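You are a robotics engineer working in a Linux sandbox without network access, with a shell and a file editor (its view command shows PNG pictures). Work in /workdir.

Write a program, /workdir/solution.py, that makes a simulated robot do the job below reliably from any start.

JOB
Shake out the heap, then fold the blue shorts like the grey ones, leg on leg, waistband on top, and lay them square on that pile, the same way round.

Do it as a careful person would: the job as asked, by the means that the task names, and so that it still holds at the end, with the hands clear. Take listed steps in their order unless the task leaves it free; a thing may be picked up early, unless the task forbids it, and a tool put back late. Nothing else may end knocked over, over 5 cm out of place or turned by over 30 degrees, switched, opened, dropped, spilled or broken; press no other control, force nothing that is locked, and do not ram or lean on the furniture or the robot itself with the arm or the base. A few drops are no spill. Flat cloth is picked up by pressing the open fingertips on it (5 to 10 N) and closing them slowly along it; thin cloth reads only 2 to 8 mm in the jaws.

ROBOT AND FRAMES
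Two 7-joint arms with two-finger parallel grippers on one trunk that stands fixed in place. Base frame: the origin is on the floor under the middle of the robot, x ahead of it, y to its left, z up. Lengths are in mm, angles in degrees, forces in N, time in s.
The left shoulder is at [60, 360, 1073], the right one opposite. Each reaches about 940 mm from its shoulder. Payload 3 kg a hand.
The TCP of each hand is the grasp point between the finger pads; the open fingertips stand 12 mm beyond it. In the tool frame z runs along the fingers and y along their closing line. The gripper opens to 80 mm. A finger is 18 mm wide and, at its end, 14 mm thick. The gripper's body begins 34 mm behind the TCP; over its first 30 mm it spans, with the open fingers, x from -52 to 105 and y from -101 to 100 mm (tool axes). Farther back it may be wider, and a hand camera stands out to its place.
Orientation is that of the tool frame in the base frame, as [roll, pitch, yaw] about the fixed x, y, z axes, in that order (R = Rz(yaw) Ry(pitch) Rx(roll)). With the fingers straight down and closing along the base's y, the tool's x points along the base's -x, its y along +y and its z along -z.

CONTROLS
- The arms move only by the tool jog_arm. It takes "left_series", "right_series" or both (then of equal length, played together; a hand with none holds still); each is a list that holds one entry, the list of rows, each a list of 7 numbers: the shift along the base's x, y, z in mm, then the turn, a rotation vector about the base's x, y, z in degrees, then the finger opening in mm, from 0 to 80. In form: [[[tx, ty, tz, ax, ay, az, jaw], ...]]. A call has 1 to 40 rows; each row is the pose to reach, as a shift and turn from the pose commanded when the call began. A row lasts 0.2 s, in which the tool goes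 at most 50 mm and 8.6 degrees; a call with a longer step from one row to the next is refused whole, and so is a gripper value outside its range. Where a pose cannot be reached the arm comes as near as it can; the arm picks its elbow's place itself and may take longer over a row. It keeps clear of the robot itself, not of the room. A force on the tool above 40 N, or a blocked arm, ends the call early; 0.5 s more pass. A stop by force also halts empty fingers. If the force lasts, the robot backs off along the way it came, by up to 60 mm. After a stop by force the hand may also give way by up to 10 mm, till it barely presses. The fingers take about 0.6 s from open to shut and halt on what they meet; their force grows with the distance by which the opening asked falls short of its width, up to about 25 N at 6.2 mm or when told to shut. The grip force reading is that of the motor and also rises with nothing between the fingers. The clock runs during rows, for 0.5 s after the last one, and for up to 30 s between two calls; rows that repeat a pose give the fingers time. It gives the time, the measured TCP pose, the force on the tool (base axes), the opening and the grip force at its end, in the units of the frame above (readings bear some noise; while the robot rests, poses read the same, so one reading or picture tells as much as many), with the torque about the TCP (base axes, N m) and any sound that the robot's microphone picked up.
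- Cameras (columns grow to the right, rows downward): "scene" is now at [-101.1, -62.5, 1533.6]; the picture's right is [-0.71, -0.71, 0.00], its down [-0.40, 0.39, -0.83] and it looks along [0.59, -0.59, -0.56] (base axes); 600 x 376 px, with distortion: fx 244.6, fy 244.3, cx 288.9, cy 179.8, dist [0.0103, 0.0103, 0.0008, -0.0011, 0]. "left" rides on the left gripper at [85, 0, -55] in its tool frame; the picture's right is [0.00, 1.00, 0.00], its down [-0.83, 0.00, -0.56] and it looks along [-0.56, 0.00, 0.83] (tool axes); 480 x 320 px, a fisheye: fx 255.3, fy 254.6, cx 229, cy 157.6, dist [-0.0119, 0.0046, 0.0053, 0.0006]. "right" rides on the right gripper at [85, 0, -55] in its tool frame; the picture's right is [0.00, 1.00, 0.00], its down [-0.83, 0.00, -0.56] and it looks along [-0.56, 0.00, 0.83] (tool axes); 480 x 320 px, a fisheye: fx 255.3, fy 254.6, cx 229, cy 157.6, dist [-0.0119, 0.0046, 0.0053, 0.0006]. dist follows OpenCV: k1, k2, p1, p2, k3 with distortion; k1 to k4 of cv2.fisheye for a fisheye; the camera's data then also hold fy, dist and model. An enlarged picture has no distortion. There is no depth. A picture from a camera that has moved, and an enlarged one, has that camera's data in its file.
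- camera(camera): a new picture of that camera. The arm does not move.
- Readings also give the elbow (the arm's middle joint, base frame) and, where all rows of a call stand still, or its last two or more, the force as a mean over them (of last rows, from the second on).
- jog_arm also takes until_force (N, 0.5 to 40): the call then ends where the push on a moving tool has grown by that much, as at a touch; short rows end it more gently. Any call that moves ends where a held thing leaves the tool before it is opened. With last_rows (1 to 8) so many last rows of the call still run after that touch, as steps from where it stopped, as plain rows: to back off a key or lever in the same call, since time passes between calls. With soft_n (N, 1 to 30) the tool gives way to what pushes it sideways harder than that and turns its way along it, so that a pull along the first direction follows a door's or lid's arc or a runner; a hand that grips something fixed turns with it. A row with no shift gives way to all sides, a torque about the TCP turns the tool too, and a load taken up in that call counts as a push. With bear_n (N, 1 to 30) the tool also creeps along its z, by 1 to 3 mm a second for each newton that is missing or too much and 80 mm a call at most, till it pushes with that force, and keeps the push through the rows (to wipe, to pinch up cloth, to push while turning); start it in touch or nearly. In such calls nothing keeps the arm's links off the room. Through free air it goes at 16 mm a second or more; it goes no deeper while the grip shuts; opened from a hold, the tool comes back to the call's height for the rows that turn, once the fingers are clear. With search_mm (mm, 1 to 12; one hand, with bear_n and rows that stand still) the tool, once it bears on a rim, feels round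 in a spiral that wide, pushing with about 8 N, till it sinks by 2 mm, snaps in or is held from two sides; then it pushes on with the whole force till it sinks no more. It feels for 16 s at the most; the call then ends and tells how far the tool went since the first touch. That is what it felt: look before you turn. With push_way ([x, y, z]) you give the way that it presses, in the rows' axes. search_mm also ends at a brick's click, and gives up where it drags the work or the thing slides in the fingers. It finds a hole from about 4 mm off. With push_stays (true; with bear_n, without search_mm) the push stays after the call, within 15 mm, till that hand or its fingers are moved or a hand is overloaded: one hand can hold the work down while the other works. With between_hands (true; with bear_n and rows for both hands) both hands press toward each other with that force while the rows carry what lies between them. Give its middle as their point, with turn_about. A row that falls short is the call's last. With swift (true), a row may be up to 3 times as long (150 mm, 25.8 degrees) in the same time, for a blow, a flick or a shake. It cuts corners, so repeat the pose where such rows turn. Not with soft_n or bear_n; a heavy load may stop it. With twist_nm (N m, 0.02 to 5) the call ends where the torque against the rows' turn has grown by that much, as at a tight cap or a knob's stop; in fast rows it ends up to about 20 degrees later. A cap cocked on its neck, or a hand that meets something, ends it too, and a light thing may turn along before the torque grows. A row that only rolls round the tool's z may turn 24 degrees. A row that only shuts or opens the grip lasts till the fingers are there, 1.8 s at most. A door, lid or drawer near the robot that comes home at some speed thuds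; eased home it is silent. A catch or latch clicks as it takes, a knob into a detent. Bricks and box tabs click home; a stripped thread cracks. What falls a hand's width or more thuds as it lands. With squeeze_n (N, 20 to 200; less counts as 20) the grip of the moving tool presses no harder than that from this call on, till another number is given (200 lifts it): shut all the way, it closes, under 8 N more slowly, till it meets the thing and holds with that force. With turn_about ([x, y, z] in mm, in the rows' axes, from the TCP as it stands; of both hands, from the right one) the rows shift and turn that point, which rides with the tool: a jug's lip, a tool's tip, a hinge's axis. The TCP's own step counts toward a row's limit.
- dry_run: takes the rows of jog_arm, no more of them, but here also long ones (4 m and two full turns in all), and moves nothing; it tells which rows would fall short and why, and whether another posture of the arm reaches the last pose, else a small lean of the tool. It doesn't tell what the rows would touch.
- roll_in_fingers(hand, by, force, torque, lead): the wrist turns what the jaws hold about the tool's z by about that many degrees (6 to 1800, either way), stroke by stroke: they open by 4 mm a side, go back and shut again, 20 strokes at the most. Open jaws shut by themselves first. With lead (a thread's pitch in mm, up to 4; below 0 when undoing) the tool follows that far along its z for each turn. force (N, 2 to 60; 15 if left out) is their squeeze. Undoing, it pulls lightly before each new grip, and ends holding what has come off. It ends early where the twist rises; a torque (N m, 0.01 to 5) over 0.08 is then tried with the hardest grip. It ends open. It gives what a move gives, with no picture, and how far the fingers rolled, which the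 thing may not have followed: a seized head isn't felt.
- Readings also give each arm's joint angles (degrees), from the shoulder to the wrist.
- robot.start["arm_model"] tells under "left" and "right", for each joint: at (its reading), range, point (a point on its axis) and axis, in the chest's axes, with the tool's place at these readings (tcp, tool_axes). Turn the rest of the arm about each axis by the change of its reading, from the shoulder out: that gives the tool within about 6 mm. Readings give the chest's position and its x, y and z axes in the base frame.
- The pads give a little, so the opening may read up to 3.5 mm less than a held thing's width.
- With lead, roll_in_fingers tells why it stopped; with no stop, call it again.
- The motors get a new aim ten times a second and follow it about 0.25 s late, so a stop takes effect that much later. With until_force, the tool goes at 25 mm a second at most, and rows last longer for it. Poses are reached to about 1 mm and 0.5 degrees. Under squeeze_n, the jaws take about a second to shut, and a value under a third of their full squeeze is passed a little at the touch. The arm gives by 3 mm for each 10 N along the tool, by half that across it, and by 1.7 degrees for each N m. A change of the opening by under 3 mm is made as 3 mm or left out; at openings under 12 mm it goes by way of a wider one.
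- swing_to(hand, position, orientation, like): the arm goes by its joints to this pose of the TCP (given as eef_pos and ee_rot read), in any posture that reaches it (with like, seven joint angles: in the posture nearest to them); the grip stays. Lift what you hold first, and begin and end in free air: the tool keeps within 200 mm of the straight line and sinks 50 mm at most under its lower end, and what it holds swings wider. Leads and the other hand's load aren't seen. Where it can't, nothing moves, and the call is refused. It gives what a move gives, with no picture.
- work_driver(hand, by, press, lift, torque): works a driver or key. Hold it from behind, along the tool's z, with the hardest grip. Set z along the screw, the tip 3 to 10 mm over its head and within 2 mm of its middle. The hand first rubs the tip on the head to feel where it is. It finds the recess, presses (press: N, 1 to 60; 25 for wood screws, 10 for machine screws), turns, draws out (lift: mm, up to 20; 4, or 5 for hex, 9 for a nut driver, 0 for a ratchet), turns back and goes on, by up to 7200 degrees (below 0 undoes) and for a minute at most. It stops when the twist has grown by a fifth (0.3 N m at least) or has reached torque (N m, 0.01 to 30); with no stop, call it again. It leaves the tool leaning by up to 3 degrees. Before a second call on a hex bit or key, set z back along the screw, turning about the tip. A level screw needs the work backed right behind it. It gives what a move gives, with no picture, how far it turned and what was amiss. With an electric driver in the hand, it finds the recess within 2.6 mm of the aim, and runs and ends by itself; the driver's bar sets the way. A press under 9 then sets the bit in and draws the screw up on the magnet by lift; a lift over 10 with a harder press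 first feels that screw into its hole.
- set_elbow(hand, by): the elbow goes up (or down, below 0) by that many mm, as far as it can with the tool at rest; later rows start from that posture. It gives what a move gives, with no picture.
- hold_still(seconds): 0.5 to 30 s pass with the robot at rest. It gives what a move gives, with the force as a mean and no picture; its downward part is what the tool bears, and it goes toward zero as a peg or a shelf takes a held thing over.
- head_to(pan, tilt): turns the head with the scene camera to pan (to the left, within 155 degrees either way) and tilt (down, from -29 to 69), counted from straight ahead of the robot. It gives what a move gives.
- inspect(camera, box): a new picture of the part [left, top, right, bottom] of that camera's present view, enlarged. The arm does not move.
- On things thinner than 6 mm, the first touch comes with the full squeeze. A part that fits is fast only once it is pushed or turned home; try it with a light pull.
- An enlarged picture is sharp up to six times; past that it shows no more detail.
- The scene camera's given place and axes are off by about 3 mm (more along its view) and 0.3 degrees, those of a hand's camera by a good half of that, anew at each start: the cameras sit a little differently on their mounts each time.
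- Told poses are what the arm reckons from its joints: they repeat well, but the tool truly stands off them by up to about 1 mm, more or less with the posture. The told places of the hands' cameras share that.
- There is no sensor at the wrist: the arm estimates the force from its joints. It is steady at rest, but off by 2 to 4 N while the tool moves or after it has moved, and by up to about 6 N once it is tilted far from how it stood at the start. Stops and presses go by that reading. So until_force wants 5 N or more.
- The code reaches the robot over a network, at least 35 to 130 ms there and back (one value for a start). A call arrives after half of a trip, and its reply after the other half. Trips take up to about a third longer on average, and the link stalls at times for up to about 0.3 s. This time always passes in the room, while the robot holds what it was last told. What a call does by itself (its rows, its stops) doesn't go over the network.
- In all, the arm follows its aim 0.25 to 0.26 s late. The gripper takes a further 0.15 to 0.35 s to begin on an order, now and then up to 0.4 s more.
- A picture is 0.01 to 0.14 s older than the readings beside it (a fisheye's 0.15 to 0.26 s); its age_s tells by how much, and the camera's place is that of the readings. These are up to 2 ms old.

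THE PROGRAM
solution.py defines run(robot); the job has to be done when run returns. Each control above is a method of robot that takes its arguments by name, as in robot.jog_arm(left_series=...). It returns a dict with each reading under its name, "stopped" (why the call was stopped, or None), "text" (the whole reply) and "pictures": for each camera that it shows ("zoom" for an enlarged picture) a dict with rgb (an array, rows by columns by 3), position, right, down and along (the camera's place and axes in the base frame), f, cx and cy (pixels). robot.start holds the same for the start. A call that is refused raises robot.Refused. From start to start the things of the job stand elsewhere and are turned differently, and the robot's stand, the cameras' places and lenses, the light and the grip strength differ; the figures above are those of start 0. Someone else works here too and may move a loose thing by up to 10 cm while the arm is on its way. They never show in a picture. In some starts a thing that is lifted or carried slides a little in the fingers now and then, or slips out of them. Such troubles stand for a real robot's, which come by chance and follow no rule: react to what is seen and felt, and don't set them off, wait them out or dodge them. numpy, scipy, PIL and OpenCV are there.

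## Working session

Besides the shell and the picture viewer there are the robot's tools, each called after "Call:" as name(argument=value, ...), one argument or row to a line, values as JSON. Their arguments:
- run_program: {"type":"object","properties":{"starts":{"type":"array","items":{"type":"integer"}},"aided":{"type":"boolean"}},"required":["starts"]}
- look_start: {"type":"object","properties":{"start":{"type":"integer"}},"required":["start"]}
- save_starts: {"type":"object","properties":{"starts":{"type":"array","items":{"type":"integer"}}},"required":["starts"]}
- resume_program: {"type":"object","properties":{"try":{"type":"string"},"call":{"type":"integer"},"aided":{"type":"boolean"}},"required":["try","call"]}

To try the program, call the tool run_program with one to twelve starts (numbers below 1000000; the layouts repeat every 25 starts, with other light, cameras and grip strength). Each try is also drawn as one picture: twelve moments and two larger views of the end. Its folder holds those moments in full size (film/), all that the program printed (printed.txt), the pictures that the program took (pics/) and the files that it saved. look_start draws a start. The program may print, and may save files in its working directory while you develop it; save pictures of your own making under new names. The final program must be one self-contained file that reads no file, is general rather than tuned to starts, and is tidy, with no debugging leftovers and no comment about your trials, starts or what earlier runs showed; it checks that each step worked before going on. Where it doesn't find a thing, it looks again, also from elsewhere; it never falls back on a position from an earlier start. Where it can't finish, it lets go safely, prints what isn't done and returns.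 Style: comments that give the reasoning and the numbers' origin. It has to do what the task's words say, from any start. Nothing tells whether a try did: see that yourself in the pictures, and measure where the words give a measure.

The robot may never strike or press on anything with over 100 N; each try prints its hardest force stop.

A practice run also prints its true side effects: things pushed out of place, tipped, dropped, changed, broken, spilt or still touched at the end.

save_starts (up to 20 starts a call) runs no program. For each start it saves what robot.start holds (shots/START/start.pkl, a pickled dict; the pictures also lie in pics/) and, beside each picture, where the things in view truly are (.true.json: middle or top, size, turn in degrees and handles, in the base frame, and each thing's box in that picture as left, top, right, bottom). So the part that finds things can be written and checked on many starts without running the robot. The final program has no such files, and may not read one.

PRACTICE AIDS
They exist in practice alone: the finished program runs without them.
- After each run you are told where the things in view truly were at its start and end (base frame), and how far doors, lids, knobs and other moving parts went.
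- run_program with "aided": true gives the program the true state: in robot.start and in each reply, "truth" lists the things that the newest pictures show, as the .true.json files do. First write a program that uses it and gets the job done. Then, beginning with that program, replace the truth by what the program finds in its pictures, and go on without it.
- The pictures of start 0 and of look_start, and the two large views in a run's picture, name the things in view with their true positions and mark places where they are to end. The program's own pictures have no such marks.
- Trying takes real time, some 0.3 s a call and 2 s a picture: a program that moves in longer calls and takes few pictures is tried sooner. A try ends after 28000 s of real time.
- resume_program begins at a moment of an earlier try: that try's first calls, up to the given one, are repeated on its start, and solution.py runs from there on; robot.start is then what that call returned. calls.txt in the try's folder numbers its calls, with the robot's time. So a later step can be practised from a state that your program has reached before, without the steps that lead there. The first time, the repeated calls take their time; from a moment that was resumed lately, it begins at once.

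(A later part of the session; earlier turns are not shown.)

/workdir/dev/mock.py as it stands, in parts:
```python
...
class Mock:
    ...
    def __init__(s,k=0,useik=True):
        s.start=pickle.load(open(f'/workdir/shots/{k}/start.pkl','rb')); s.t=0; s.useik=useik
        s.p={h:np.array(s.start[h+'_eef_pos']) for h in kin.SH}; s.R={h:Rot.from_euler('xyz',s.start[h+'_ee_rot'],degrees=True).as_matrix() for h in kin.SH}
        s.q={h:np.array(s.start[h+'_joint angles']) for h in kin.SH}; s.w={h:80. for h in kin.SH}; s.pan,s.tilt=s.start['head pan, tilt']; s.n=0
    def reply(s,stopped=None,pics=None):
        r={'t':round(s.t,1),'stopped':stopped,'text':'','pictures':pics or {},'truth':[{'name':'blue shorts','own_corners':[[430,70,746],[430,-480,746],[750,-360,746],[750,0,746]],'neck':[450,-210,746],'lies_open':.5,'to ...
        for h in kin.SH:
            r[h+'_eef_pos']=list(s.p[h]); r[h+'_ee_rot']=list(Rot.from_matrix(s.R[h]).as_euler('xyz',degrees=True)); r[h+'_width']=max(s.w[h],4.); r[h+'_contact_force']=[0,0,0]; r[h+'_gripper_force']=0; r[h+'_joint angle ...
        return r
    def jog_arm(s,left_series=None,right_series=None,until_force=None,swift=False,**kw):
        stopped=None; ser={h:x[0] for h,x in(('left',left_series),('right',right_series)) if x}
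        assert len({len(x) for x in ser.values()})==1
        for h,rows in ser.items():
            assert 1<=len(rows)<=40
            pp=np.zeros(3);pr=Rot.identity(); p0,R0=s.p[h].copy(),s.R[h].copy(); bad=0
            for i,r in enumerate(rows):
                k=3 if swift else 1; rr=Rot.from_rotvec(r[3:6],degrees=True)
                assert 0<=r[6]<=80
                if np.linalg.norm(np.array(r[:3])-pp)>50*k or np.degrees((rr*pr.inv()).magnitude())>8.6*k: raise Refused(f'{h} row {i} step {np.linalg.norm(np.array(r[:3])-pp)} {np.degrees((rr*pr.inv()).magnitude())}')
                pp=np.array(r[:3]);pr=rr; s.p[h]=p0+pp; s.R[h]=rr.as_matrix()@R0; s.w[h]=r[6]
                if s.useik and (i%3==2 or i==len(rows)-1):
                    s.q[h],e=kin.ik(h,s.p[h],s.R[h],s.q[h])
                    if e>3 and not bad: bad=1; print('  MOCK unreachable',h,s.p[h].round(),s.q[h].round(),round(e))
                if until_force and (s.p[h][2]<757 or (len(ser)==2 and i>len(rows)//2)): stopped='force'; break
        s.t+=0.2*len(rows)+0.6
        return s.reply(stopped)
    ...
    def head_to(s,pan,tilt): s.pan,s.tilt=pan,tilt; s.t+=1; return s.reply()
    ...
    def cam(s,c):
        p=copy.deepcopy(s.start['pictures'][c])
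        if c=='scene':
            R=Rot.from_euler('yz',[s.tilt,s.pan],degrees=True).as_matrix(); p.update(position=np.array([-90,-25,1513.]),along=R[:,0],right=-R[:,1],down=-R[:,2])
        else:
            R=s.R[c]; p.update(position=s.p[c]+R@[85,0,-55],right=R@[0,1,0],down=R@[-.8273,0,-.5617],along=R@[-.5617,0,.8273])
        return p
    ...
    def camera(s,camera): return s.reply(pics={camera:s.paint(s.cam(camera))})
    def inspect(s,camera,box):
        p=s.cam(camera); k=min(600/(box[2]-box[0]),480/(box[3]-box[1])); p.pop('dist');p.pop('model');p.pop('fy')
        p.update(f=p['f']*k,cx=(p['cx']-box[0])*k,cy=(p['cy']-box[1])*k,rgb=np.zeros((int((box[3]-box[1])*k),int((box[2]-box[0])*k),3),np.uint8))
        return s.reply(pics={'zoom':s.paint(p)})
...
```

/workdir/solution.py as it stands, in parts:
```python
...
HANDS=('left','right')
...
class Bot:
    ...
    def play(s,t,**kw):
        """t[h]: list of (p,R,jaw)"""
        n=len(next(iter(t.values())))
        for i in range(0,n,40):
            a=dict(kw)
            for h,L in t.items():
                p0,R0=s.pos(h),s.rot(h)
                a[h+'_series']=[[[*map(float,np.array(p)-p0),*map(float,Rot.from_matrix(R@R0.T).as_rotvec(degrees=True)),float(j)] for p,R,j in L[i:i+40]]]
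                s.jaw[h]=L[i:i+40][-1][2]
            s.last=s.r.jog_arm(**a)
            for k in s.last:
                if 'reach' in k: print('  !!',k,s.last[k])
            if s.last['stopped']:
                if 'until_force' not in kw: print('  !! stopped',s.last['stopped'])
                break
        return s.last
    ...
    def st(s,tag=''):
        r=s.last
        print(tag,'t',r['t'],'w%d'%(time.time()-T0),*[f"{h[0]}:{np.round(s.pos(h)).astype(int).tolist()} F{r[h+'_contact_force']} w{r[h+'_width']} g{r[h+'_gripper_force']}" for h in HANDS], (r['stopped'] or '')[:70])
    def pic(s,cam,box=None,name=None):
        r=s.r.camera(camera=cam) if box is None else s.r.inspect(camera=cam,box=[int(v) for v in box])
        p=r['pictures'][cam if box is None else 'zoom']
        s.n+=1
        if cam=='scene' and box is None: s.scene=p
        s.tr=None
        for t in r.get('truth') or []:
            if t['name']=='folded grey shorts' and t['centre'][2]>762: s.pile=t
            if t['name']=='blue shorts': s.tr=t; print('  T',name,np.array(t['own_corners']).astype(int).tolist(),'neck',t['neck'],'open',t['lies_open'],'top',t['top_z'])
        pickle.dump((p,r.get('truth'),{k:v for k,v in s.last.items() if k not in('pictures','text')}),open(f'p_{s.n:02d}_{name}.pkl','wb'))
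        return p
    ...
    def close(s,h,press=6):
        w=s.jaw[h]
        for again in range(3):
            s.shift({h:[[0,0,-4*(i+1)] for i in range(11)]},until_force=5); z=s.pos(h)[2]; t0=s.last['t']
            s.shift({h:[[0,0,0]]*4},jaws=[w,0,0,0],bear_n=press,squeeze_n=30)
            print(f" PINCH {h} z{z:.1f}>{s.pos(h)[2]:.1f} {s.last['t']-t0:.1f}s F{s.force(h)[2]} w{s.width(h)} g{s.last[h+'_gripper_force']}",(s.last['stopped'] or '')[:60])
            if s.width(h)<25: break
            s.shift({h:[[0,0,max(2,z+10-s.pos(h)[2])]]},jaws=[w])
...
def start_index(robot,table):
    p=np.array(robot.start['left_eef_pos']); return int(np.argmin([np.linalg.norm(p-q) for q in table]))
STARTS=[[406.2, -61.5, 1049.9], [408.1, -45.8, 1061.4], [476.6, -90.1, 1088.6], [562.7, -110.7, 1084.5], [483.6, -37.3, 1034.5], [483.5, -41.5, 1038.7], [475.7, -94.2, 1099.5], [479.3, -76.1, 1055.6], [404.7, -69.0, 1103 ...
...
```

View /workdir/v1.png

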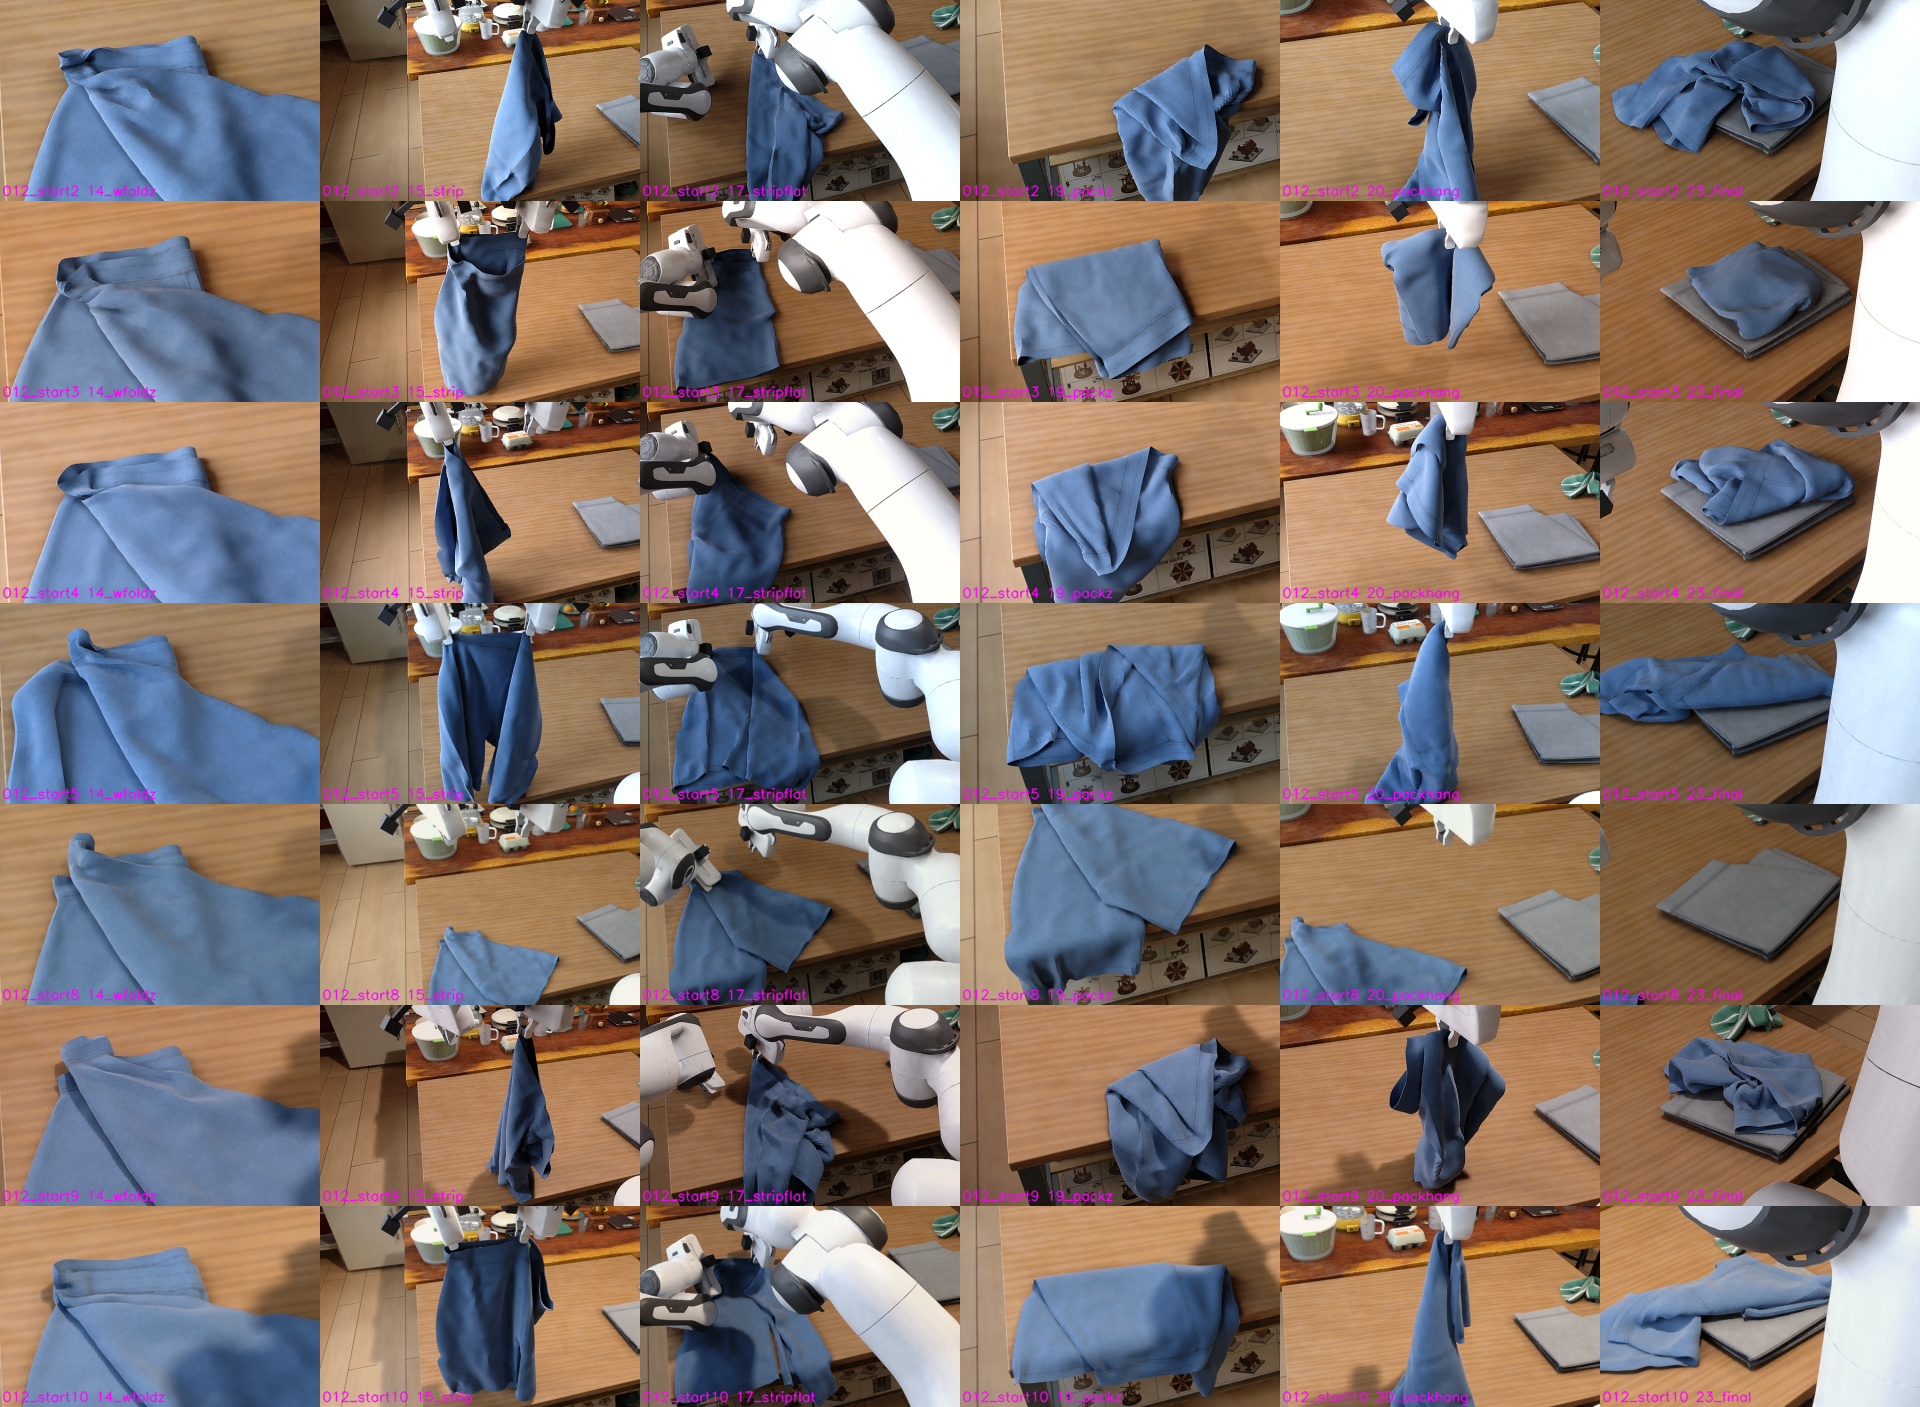

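View /workdir/v2.png

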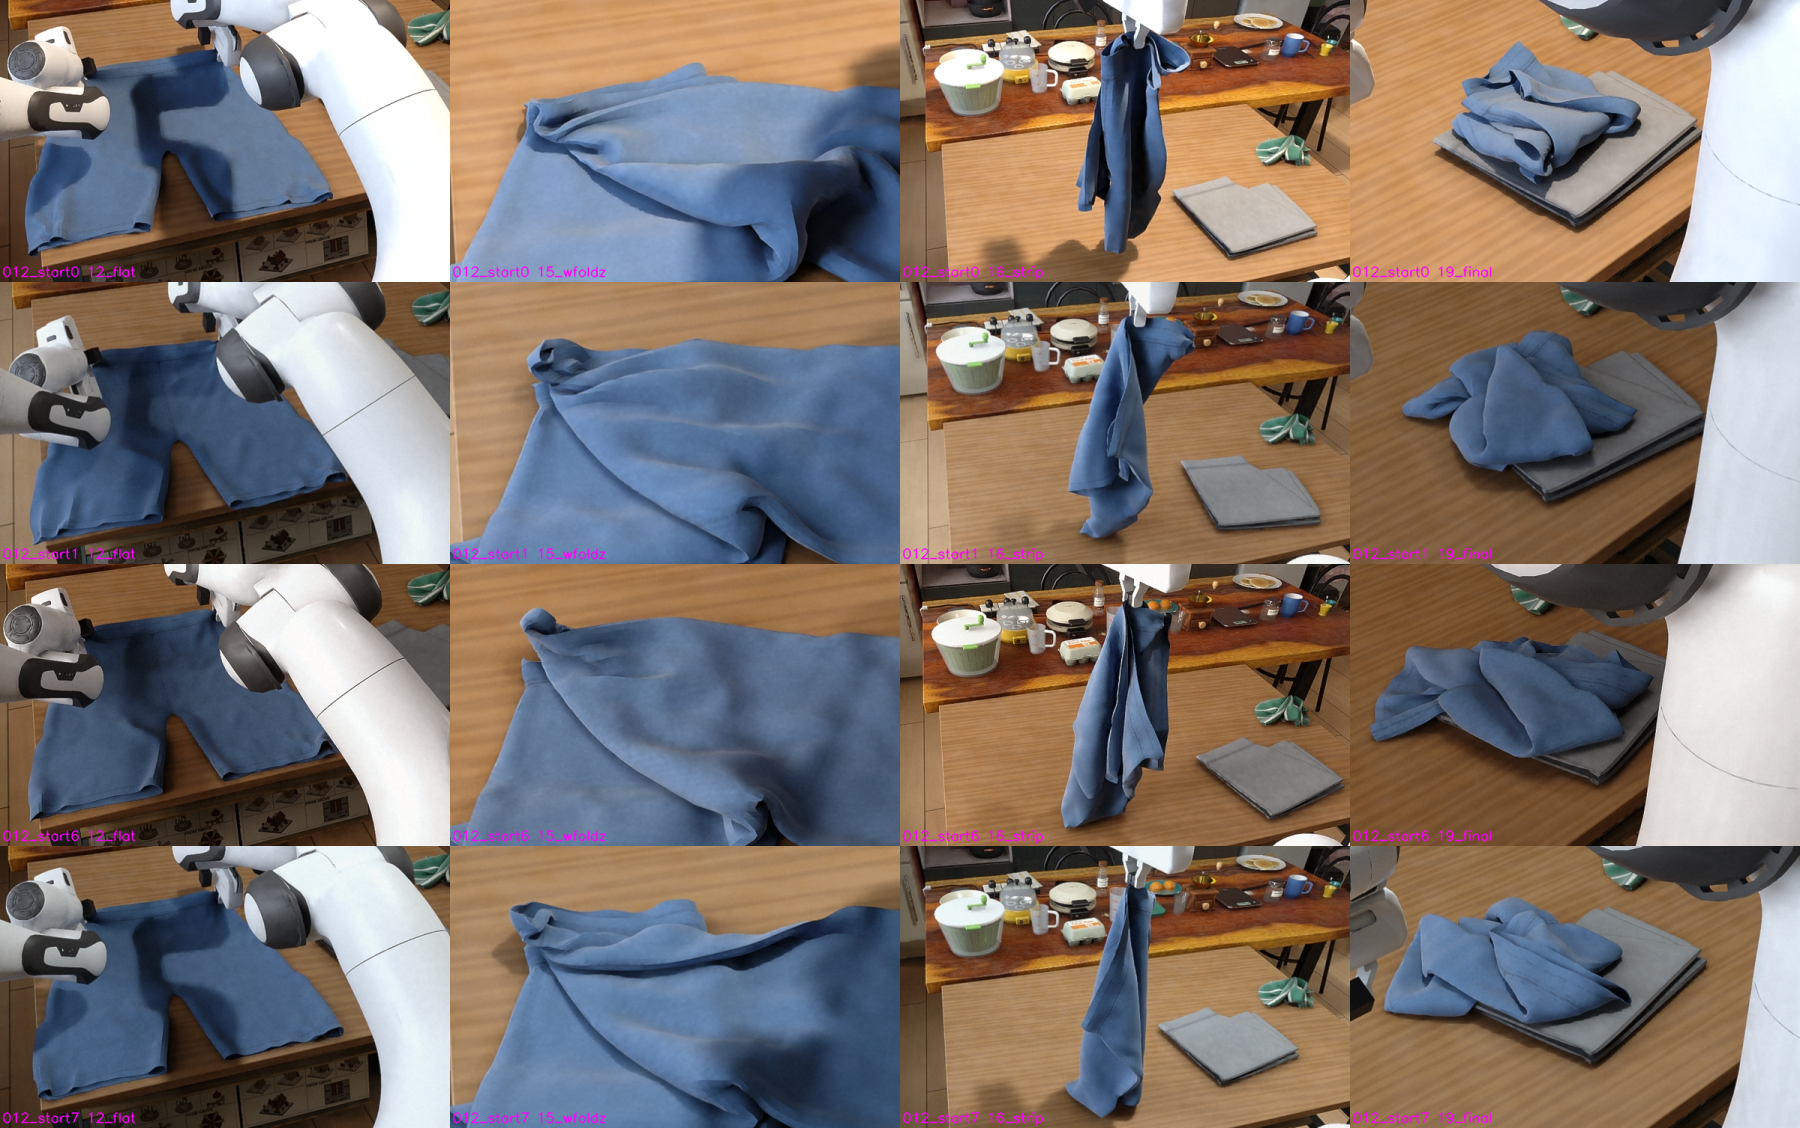

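```bash
cd /workdir && cp dev/lib.py dev/lib1.py && cat > dev/lib.py <<'E'
import numpy as np, cv2, pickle, time
from scipy.spatial.transform import Rotation as Rot
from scipy import ndimage as ndi
T0=time.time()
say=print
def print(*a):
    with open('log.txt','a') as f: say(*a,file=f)
L,R=HANDS=('left','right')
SH={L:np.array([60,360,1073.]),R:np.array([60,-360,1073.])}
TZ=745.
def unit(v): v=np.asarray(v,float); return v/np.linalg.norm(v)
def az(v): return float(np.degrees(np.arctan2(v[1],v[0])))
def dirv(a): return np.array([np.cos(np.radians(a)),np.sin(np.radians(a))])
def wrap(a,p=360.): return (a+p/2)%p-p/2
def frame(angles):
    """yaw, tip (wrist toward yaw+90), side (wrist toward yaw+180)"""
    a=np.atleast_2d(angles).astype(float)
    return Rot.from_euler('z',a[:,:1],degrees=True)*Rot.from_euler('y',180,degrees=True)*Rot.from_euler('XY',a[:,1:]*[1,-1],degrees=True)
def wrist_dist(h,p,z):
    c=p-207*z-SH[h]; a=(c*z).sum(-1)
    return np.hypot(a,np.linalg.norm(c-a[...,None]*z,axis=-1)-88)
NEAR,FAR=262,694
def orient(h,Q,at=None):
    """orientations for rows of (x,y,z,yaw,tip,side), leaned as far as reach needs"""
    Q=np.atleast_2d(Q); r=frame(Q[:,3:]); p=Q[:,:3] if at is None else np.tile(at,(len(Q),1)); z=r.apply([0,0,1])
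    out=(p-SH[h])*[1,1,0]; ax=np.cross(out/np.linalg.norm(out,axis=1)[:,None],[0,0,1])
    d0=wrist_dist(h,p,z); t=np.radians(np.arange(0,70,.25))[None,:,None]*np.where(d0<NEAR,-1,1)[:,None,None]
    zz=z[:,None]*np.cos(t)+np.cross(ax,z)[:,None]*np.sin(t)+(ax*(ax*z).sum(1)[:,None])[:,None]*(1-np.cos(t))
    d=wrist_dist(h,p[:,None],zz); bad=np.maximum(d-FAR,NEAR-d).clip(0)+np.abs(t[...,0])*25*(d>FAR)
    return Rot.from_rotvec(ax*t[np.arange(len(Q)),np.argmin(bad,1)])*r
def level_side(h,p,yaw,tip=0):
    """least lean about the closing line that brings p in reach"""
    s=np.arange(0,41.); s=s*np.sign(dirv(yaw)@(np.array(p)-SH[h])[:2])
    d=wrist_dist(h,np.array(p,float),frame(np.c_[s*0+yaw,s*0+tip,s]).apply([0,0,1]))
    return s[np.argmin(np.maximum(d,FAR-2))]
def project(p,P):
    P=np.asarray(P,float); sh=P.shape[:-1]; d=P.reshape(-1,3)-np.array(p['position'])
    x,y,z=d@np.array(p['right']),d@np.array(p['down']),d@np.array(p['along'])
    k=p.get('dist'); fy=p.get('fy',p['f'])
    if p.get('model')=='fisheye':
        r=np.hypot(x,y)+1e-9; t=np.arctan2(r,z); td=t*(1+k[0]*t**2+k[1]*t**4+k[2]*t**6+k[3]*t**8); u,v=x/r*td,y/r*td
    else:
        z=np.maximum(z,1e-3);u,v=x/z,y/z
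        if k is not None and len(k)==5:
            r2=u*u+v*v; g=1+k[0]*r2+k[1]*r2**2+k[4]*r2**3
            u,v=u*g+2*k[2]*u*v+k[3]*(r2+2*u*u), v*g+k[2]*(r2+2*v*v)+2*k[3]*u*v
    return np.stack([p['f']*u+p['cx'],fy*v+p['cy']],-1).reshape(*sh,2)
def sample(p,P):
    uv=np.clip(project(p,P),-1e4,1e4).astype(np.float32)
    return cv2.remap(p['rgb'],uv[...,0],uv[...,1],cv2.INTER_LINEAR)
GX,GY=np.meshgrid(np.arange(1180,300,-2.),np.arange(200,-1080,-2.),indexing='ij')
def top(p,z=TZ+3): return sample(p,np.stack([GX,GY,np.full_like(GX,z)],-1))
def blue(im,k=1.25):
    im=cv2.GaussianBlur(im,(0,0),1).astype(float)
    return (im[...,2]>k*im[...,0]+4)
def biggest(m):
    m=ndi.binary_opening(m,iterations=1); l,n=ndi.label(m)
    return ndi.binary_fill_holes(l==1+np.argmax(np.bincount(l.ravel())[1:])) if n else m

class Bot:
    def __init__(s,robot):
        s.r=robot; s.last=robot.start; s.n=0; s.pile=None; s.tr=None
        s.jaw={h:(0. if robot.start[h+'_width']<15 else min(80.,round(robot.start[h+'_width']))) for h in HANDS}
        s.ang={h:np.array([az(-s.rot(h).apply([1,0,0])),0,0.]) for h in HANDS}
    def pos(s,h): return np.array(s.last[h+'_eef_pos'],float)
    def rot(s,h): return Rot.from_euler('xyz',s.last[h+'_ee_rot'],degrees=True)
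    def width(s,h): return s.last[h+'_width']
    def force(s,h): return np.array(s.last[h+'_contact_force'],float)
    def play(s,t,dry=False,**kw):
        """t[h]: positions, rotations, jaws"""
        n=len(next(iter(t.values()))[0])
        for i in range(0,n,40):
            a=dict(kw)
            for h,(P,Q,J) in t.items():
                a[h+'_series']=[np.c_[P[i:i+40]-s.pos(h),(Q[i:i+40]*s.rot(h).inv()).as_rotvec(degrees=True),J[i:i+40]].tolist()]
                s.jaw[h]=J[i:i+40][-1]
            s.last=s.r.jog_arm(**a)
            if s.last['stopped']:
                if 'until_force' not in kw: print('  !! stopped',s.last['stopped'][:110])
                return s.last
        for h,(P,Q,J) in t.items():
            e=np.linalg.norm(P[-1]-s.pos(h)); ea=np.degrees((Q[-1]*s.rot(h).inv()).magnitude())
            if (e>6 or ea>4) and 'bear_n' not in kw: print('  !! short',h,P[-1].round(),s.pos(h),round(ea),s.last[h+'_joint angles'],s.last['text'][:200].replace('\n',' '))
        return s.last
    def go(s,speed=45.,jaw=None,like=None,**t):
        """t[h]: waypoints (x,y,z[,yaw[,tip,side]]); missing angles stay"""
        kw={k:t.pop(k) for k in list(t) if k not in HANDS}; dense={}
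        for h,W in t.items():
            if np.isscalar(W[0]): W=[W]
            w=[np.r_[s.pos(h),s.ang[h]]]
            for q in W: w.append(np.r_[q,w[-1][len(q):]])
            w=np.array(w,float); u=np.linspace(0,len(W),20*len(W)+1); s.ang[h]=w[-1,3:]
            Q=np.stack([np.interp(u,np.arange(len(w)),c) for c in w.T],1); r=orient(h,Q,like and like[h])
            off=(s.rot(h)*r[0].inv()).as_rotvec()
            dense[h]=(Q[:,:3],Rot.from_rotvec(np.outer((1-u).clip(0),off))*r)
        cost=np.max([np.maximum(np.linalg.norm(np.diff(P,axis=0),axis=1)/speed,np.degrees((r[1:]*r[:-1].inv()).magnitude())/8.2) for P,r in dense.values()],0)+1e-6
        c=np.r_[0,np.cumsum(cost)]; n=max(1,int(np.ceil(c[-1])))
        steps=np.r_[.35,.7,np.ones(n-2),.7,.35] if n>2 else np.ones(n)
        u=np.minimum(np.cumsum(steps)/steps.sum()*c[-1],c[-1]); out={}
        from scipy.spatial.transform import Slerp
        for h,(P,r) in dense.items():
            j=s.jaw[h] if jaw is None else jaw[h] if isinstance(jaw,dict) else jaw
            out[h]=(np.stack([np.interp(u,c,k) for k in P.T],1),Slerp(c,r)(u),np.full(len(u),float(j)))
        return s.play(out,**kw)
    def shift(s,offs,jaws=None,**kw):
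        return s.play({h:(s.pos(h)+np.array(o,float),Rot.concatenate([s.rot(h)]*len(o)),np.full(len(o),s.jaw[h]) if jaws is None else np.array(jaws,float)) for h,o in offs.items()},**kw)
    def st(s,tag=''):
        r=s.last
        print(tag,'t',r['t'],*[f"{h[0]}:{np.round(s.pos(h)).astype(int).tolist()} F{r[h+'_contact_force']} w{r[h+'_width']} g{r[h+'_gripper_force']}" for h in HANDS], (r['stopped'] or '')[:70])
    def pic(s,cam,box=None,name=None):
        r=s.r.camera(camera=cam) if box is None else s.r.inspect(camera=cam,box=[int(v) for v in box])
        p=r['pictures'][cam if box is None else 'zoom']
        s.n+=1
        if cam=='scene' and box is None: s.scene=p
        for t in r.get('truth') or []:
            if t['name']=='folded grey shorts' and t['centre'][2]>762: s.pile=t
            if t['name']=='blue shorts': s.tr=t; print('  T',name,np.array(t['own_corners']).astype(int).tolist(),'neck',t['neck'],'open',t['lies_open'],'top',t['top_z'])
        pickle.dump((p,r.get('truth'),{k:v for k,v in s.last.items() if k not in('pictures','text')}),open(f'p_{s.n:02d}_{name}.pkl','wb'))
        return p
    def head(s,pan=-15,tilt=42):
        s.last=s.r.head_to(pan=pan,tilt=tilt); s.pic('scene',name='head')
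    def zoom(s,P,name):
        uv=project(s.scene,np.array(P,float)); H,W=s.scene['rgb'].shape[:2]
        lo=np.maximum(uv.min(0),0); hi=np.minimum(uv.max(0),[W,H])
        return s.pic('scene',[*lo,*hi],name)
    def box(s,x0,x1,y0,y1,name,z=(TZ,)): return s.zoom([[x,y,k] for x in(x0,x1) for y in(y0,y1) for k in z],name)
    def table_view(s,name): return s.box(350,1050,160,-650,name)
    def cloth(s,p,z=TZ+3,x0=407,y0=-560,y1=98):
        m=biggest(blue(top(p,z))&(GX>x0)&(GY<y1)&(GY>y0)); return np.c_[GX[m],GY[m]]
    def pinch(s,z=TZ,press=6,via=90,**t):
        """t[h]=(x,y,yaw,opening[,tip])"""
        W={}
        for h,q in t.items():
            tip=q[4] if len(q)>4 else 0; a=[q[2],tip,level_side(h,[q[0],q[1],TZ+12],q[2],tip)]
            W[h]=[[q[0],q[1],z+12+via,*a],[q[0],q[1],z+12+20,*a]]
        s.go(jaw={h:q[3] for h,q in t.items()},**W)
        for h in t: s.close(h,press)
    def close(s,h,press=6):
        w=s.jaw[h]
        for again in range(3):
            s.shift({h:[[0,0,-4*(i+1)] for i in range(11)]},until_force=5); z=s.pos(h)[2]; t0=s.last['t']
            s.shift({h:[[0,0,0]]*4},jaws=[w,0,0,0],bear_n=press,squeeze_n=30,push_way=[0,0,-1])
            print(f" PINCH {h} z{z:.1f}>{s.pos(h)[2]:.1f} {s.last['t']-t0:.1f}s F{s.force(h)[2]} w{s.width(h)} g{s.last[h+'_gripper_force']}",(s.last['stopped'] or '')[:60])
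            if s.width(h)<25: break
            s.shift({h:[[0,0,max(2,z+10-s.pos(h)[2])]]},jaws=[w])
    def release(s,hs,w=80,up=100):
        s.shift({h:[[0,0,0]] for h in hs},jaws=[w])
        s.go(**{h:s.pos(h)+(up if np.ndim(up) else [0,0,up]) for h in hs})
def tip_of(pts,d,inset=25):
    a=pts@d; near=pts[a>a.max()-6]; t=near.mean(0)
    c=pts[np.linalg.norm(pts-t,axis=1)<60].mean(0); inw=unit(c-t)
    return t+inw*inset,-inw
def start_index(robot,table):
    p=np.array(robot.start['left_eef_pos']); return int(np.argmin([np.linalg.norm(p-q) for q in table]))
E
grep '^STARTS' dev/lib1.py >> dev/lib.py && cat >> dev/lib.py <<'E'
def hang_length(b,h,name):
    g=b.pos(h); p=b.zoom([[g[0],g[1]+dy,z] for dy in(-250,250) for z in(TZ-30,g[2]+30)],name)
    out=unit((g-p['position'])*[1,1,0]); side=np.array([-out[1],out[0],0])
    Z,S=np.meshgrid(np.arange(g[2],TZ-60,-3.),np.arange(200,-200,-3.),indexing='ij')
    P=g*[1,1,0]+S[...,None]*side+Z[...,None]*[0,0,1]
    m=biggest(blue(sample(p,P)))
    return g[2]-Z[m].min() if m.any() else 450
def hang2(b,name):
    l,r=b.pos(L),b.pos(R); x=(l[0]+r[0])/2
    p=b.zoom([[x,y,z] for y in(l[1]+120,r[1]-120) for z in(TZ-30,l[2]+40)],name)
    Z,Y=np.meshgrid(np.arange(l[2],TZ-60,-3.),np.arange(l[1]+120,r[1]-120,-3.),indexing='ij')
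    m=biggest(blue(sample(p,np.stack([Z*0+x,Y,Z],-1))))
    return l[2]-Z[m].min() if m.any() else 450
def shake(b,hs,amp=60,n=3,ax=(0,0,1)):
    o=[np.array(ax)*a for a in [amp,amp]+[-amp,-amp,amp,amp]*(n-1)+[0,0]]
    b.shift({h:o for h in hs},swift=True)
def stretch(b,start,z,x,mid,most=240,force=6,ease=5,side=0):
    d=b.pos(L)-b.pos(R); turn=wrap(90-az(d))
    d0=min(start,np.linalg.norm(d)-10)
    up={h:[*(b.pos(h)[:2]+(s*d[:2]*0.03)),max(b.pos(h)[2],TZ+130)] for h,s in((L,-1),(R,1))}
    b.go(**{h:[up[h],[x,mid+s*d0/2,z,b.ang[h][0]+turn,0,side]] for h,s in((L,1),(R,-1))}); b.st('lifted')
    if not most: return
    n=int(most/10)
    b.shift({L:[[0,5*(i+1),0] for i in range(n)],R:[[0,-5*(i+1),0] for i in range(n)]},until_force=force); b.st('taut')
    print('  span',d0,b.pos(L)[1]-b.pos(R)[1])
    b.shift({L:[[0,-ease,0]],R:[[0,ease,0]]})
def both(b,pts,dy=0,**kw):
    """pts: (x,z[,pitch])"""
    return b.go(**kw,**{h:[[q[0],b.pos(h)[1]+dy,q[1]]+([b.ang[h][0],q[2]*np.sign(b.ang[h][0]),b.ang[h][2]] if len(q)>2 else []) for q in pts] for h in HANDS})
E
cat > dev/e8.py <<'E'
def J(b,tag): print(tag,*[f"{h[0]} {b.pos(h).round()} q{np.round(b.last[h+'_joint angles']).astype(int).tolist()} e{np.round(b.last[h+'_elbow']).astype(int).tolist()}" for h in HANDS],b.last['t'])
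def run(robot):
    b=Bot(robot); k=start_index(robot,STARTS); pitch=[45,60,75][k%3]; side=[10,25][k//3%2]; y=[-190,-30][k//6]
    print('variant',pitch,side,y)
    b.go(left=[480,y+60,1000,-90],right=[480,y-210,1000,90]); b.head()
    W=lambda x,z,p:{h:[x,y-145*(h==R),z,90*s,p*s,side] for h,s in((L,-1),(R,1))}
    b.go(**W(400,900,20)); J(b,'a')
    b.go(**W(345,780,pitch)); J(b,'b')
    b.go(**W(380,750,pitch),speed=15); J(b,'c'); b.pic('scene',name='full'); b.pic(L,name='L')
    b.go(**W(300,950,30)); J(b,'d')
    b.go(**W(450,1250,0)); J(b,'e')
    if k%2: return
    # leg fold postures, 130 mm above the table
    dz=0 if k%4 else 130
    b.go(left=[385,-20,780,-90,-45,0],right=[680,-150,1000,0,0,0]); b.go(right=[680,50,900]); J(b,'f')
    T=np.linspace(0,np.pi,7)[1:]
    b.go(left=[[385,-185+165*np.cos(t),780+150*np.sin(t),-90-np.degrees(t)*.75,-45*np.cos(t),20*np.sin(t)] for t in T],right=[[680,-185+235*np.cos(t),920+150*np.sin(t)] for t in T]); J(b,'g'); b.pic('scene',name='fold')
E
cat dev/lib.py dev/e8.py > solution.py; python3 dev/mock.py 0 1 8
```

```text
  MOCK unreachable left [ 385. -165.  925.] [  35.   37.   20.   95. -164.  -33.   67.] 94
total 25.600000000000005 14
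total 14.600000000000001 10
  MOCK unreachable left [ 385. -165.  925.] [  35.   37.   20.   95. -164.  -33.   67.] 94
total 28.8 14
```

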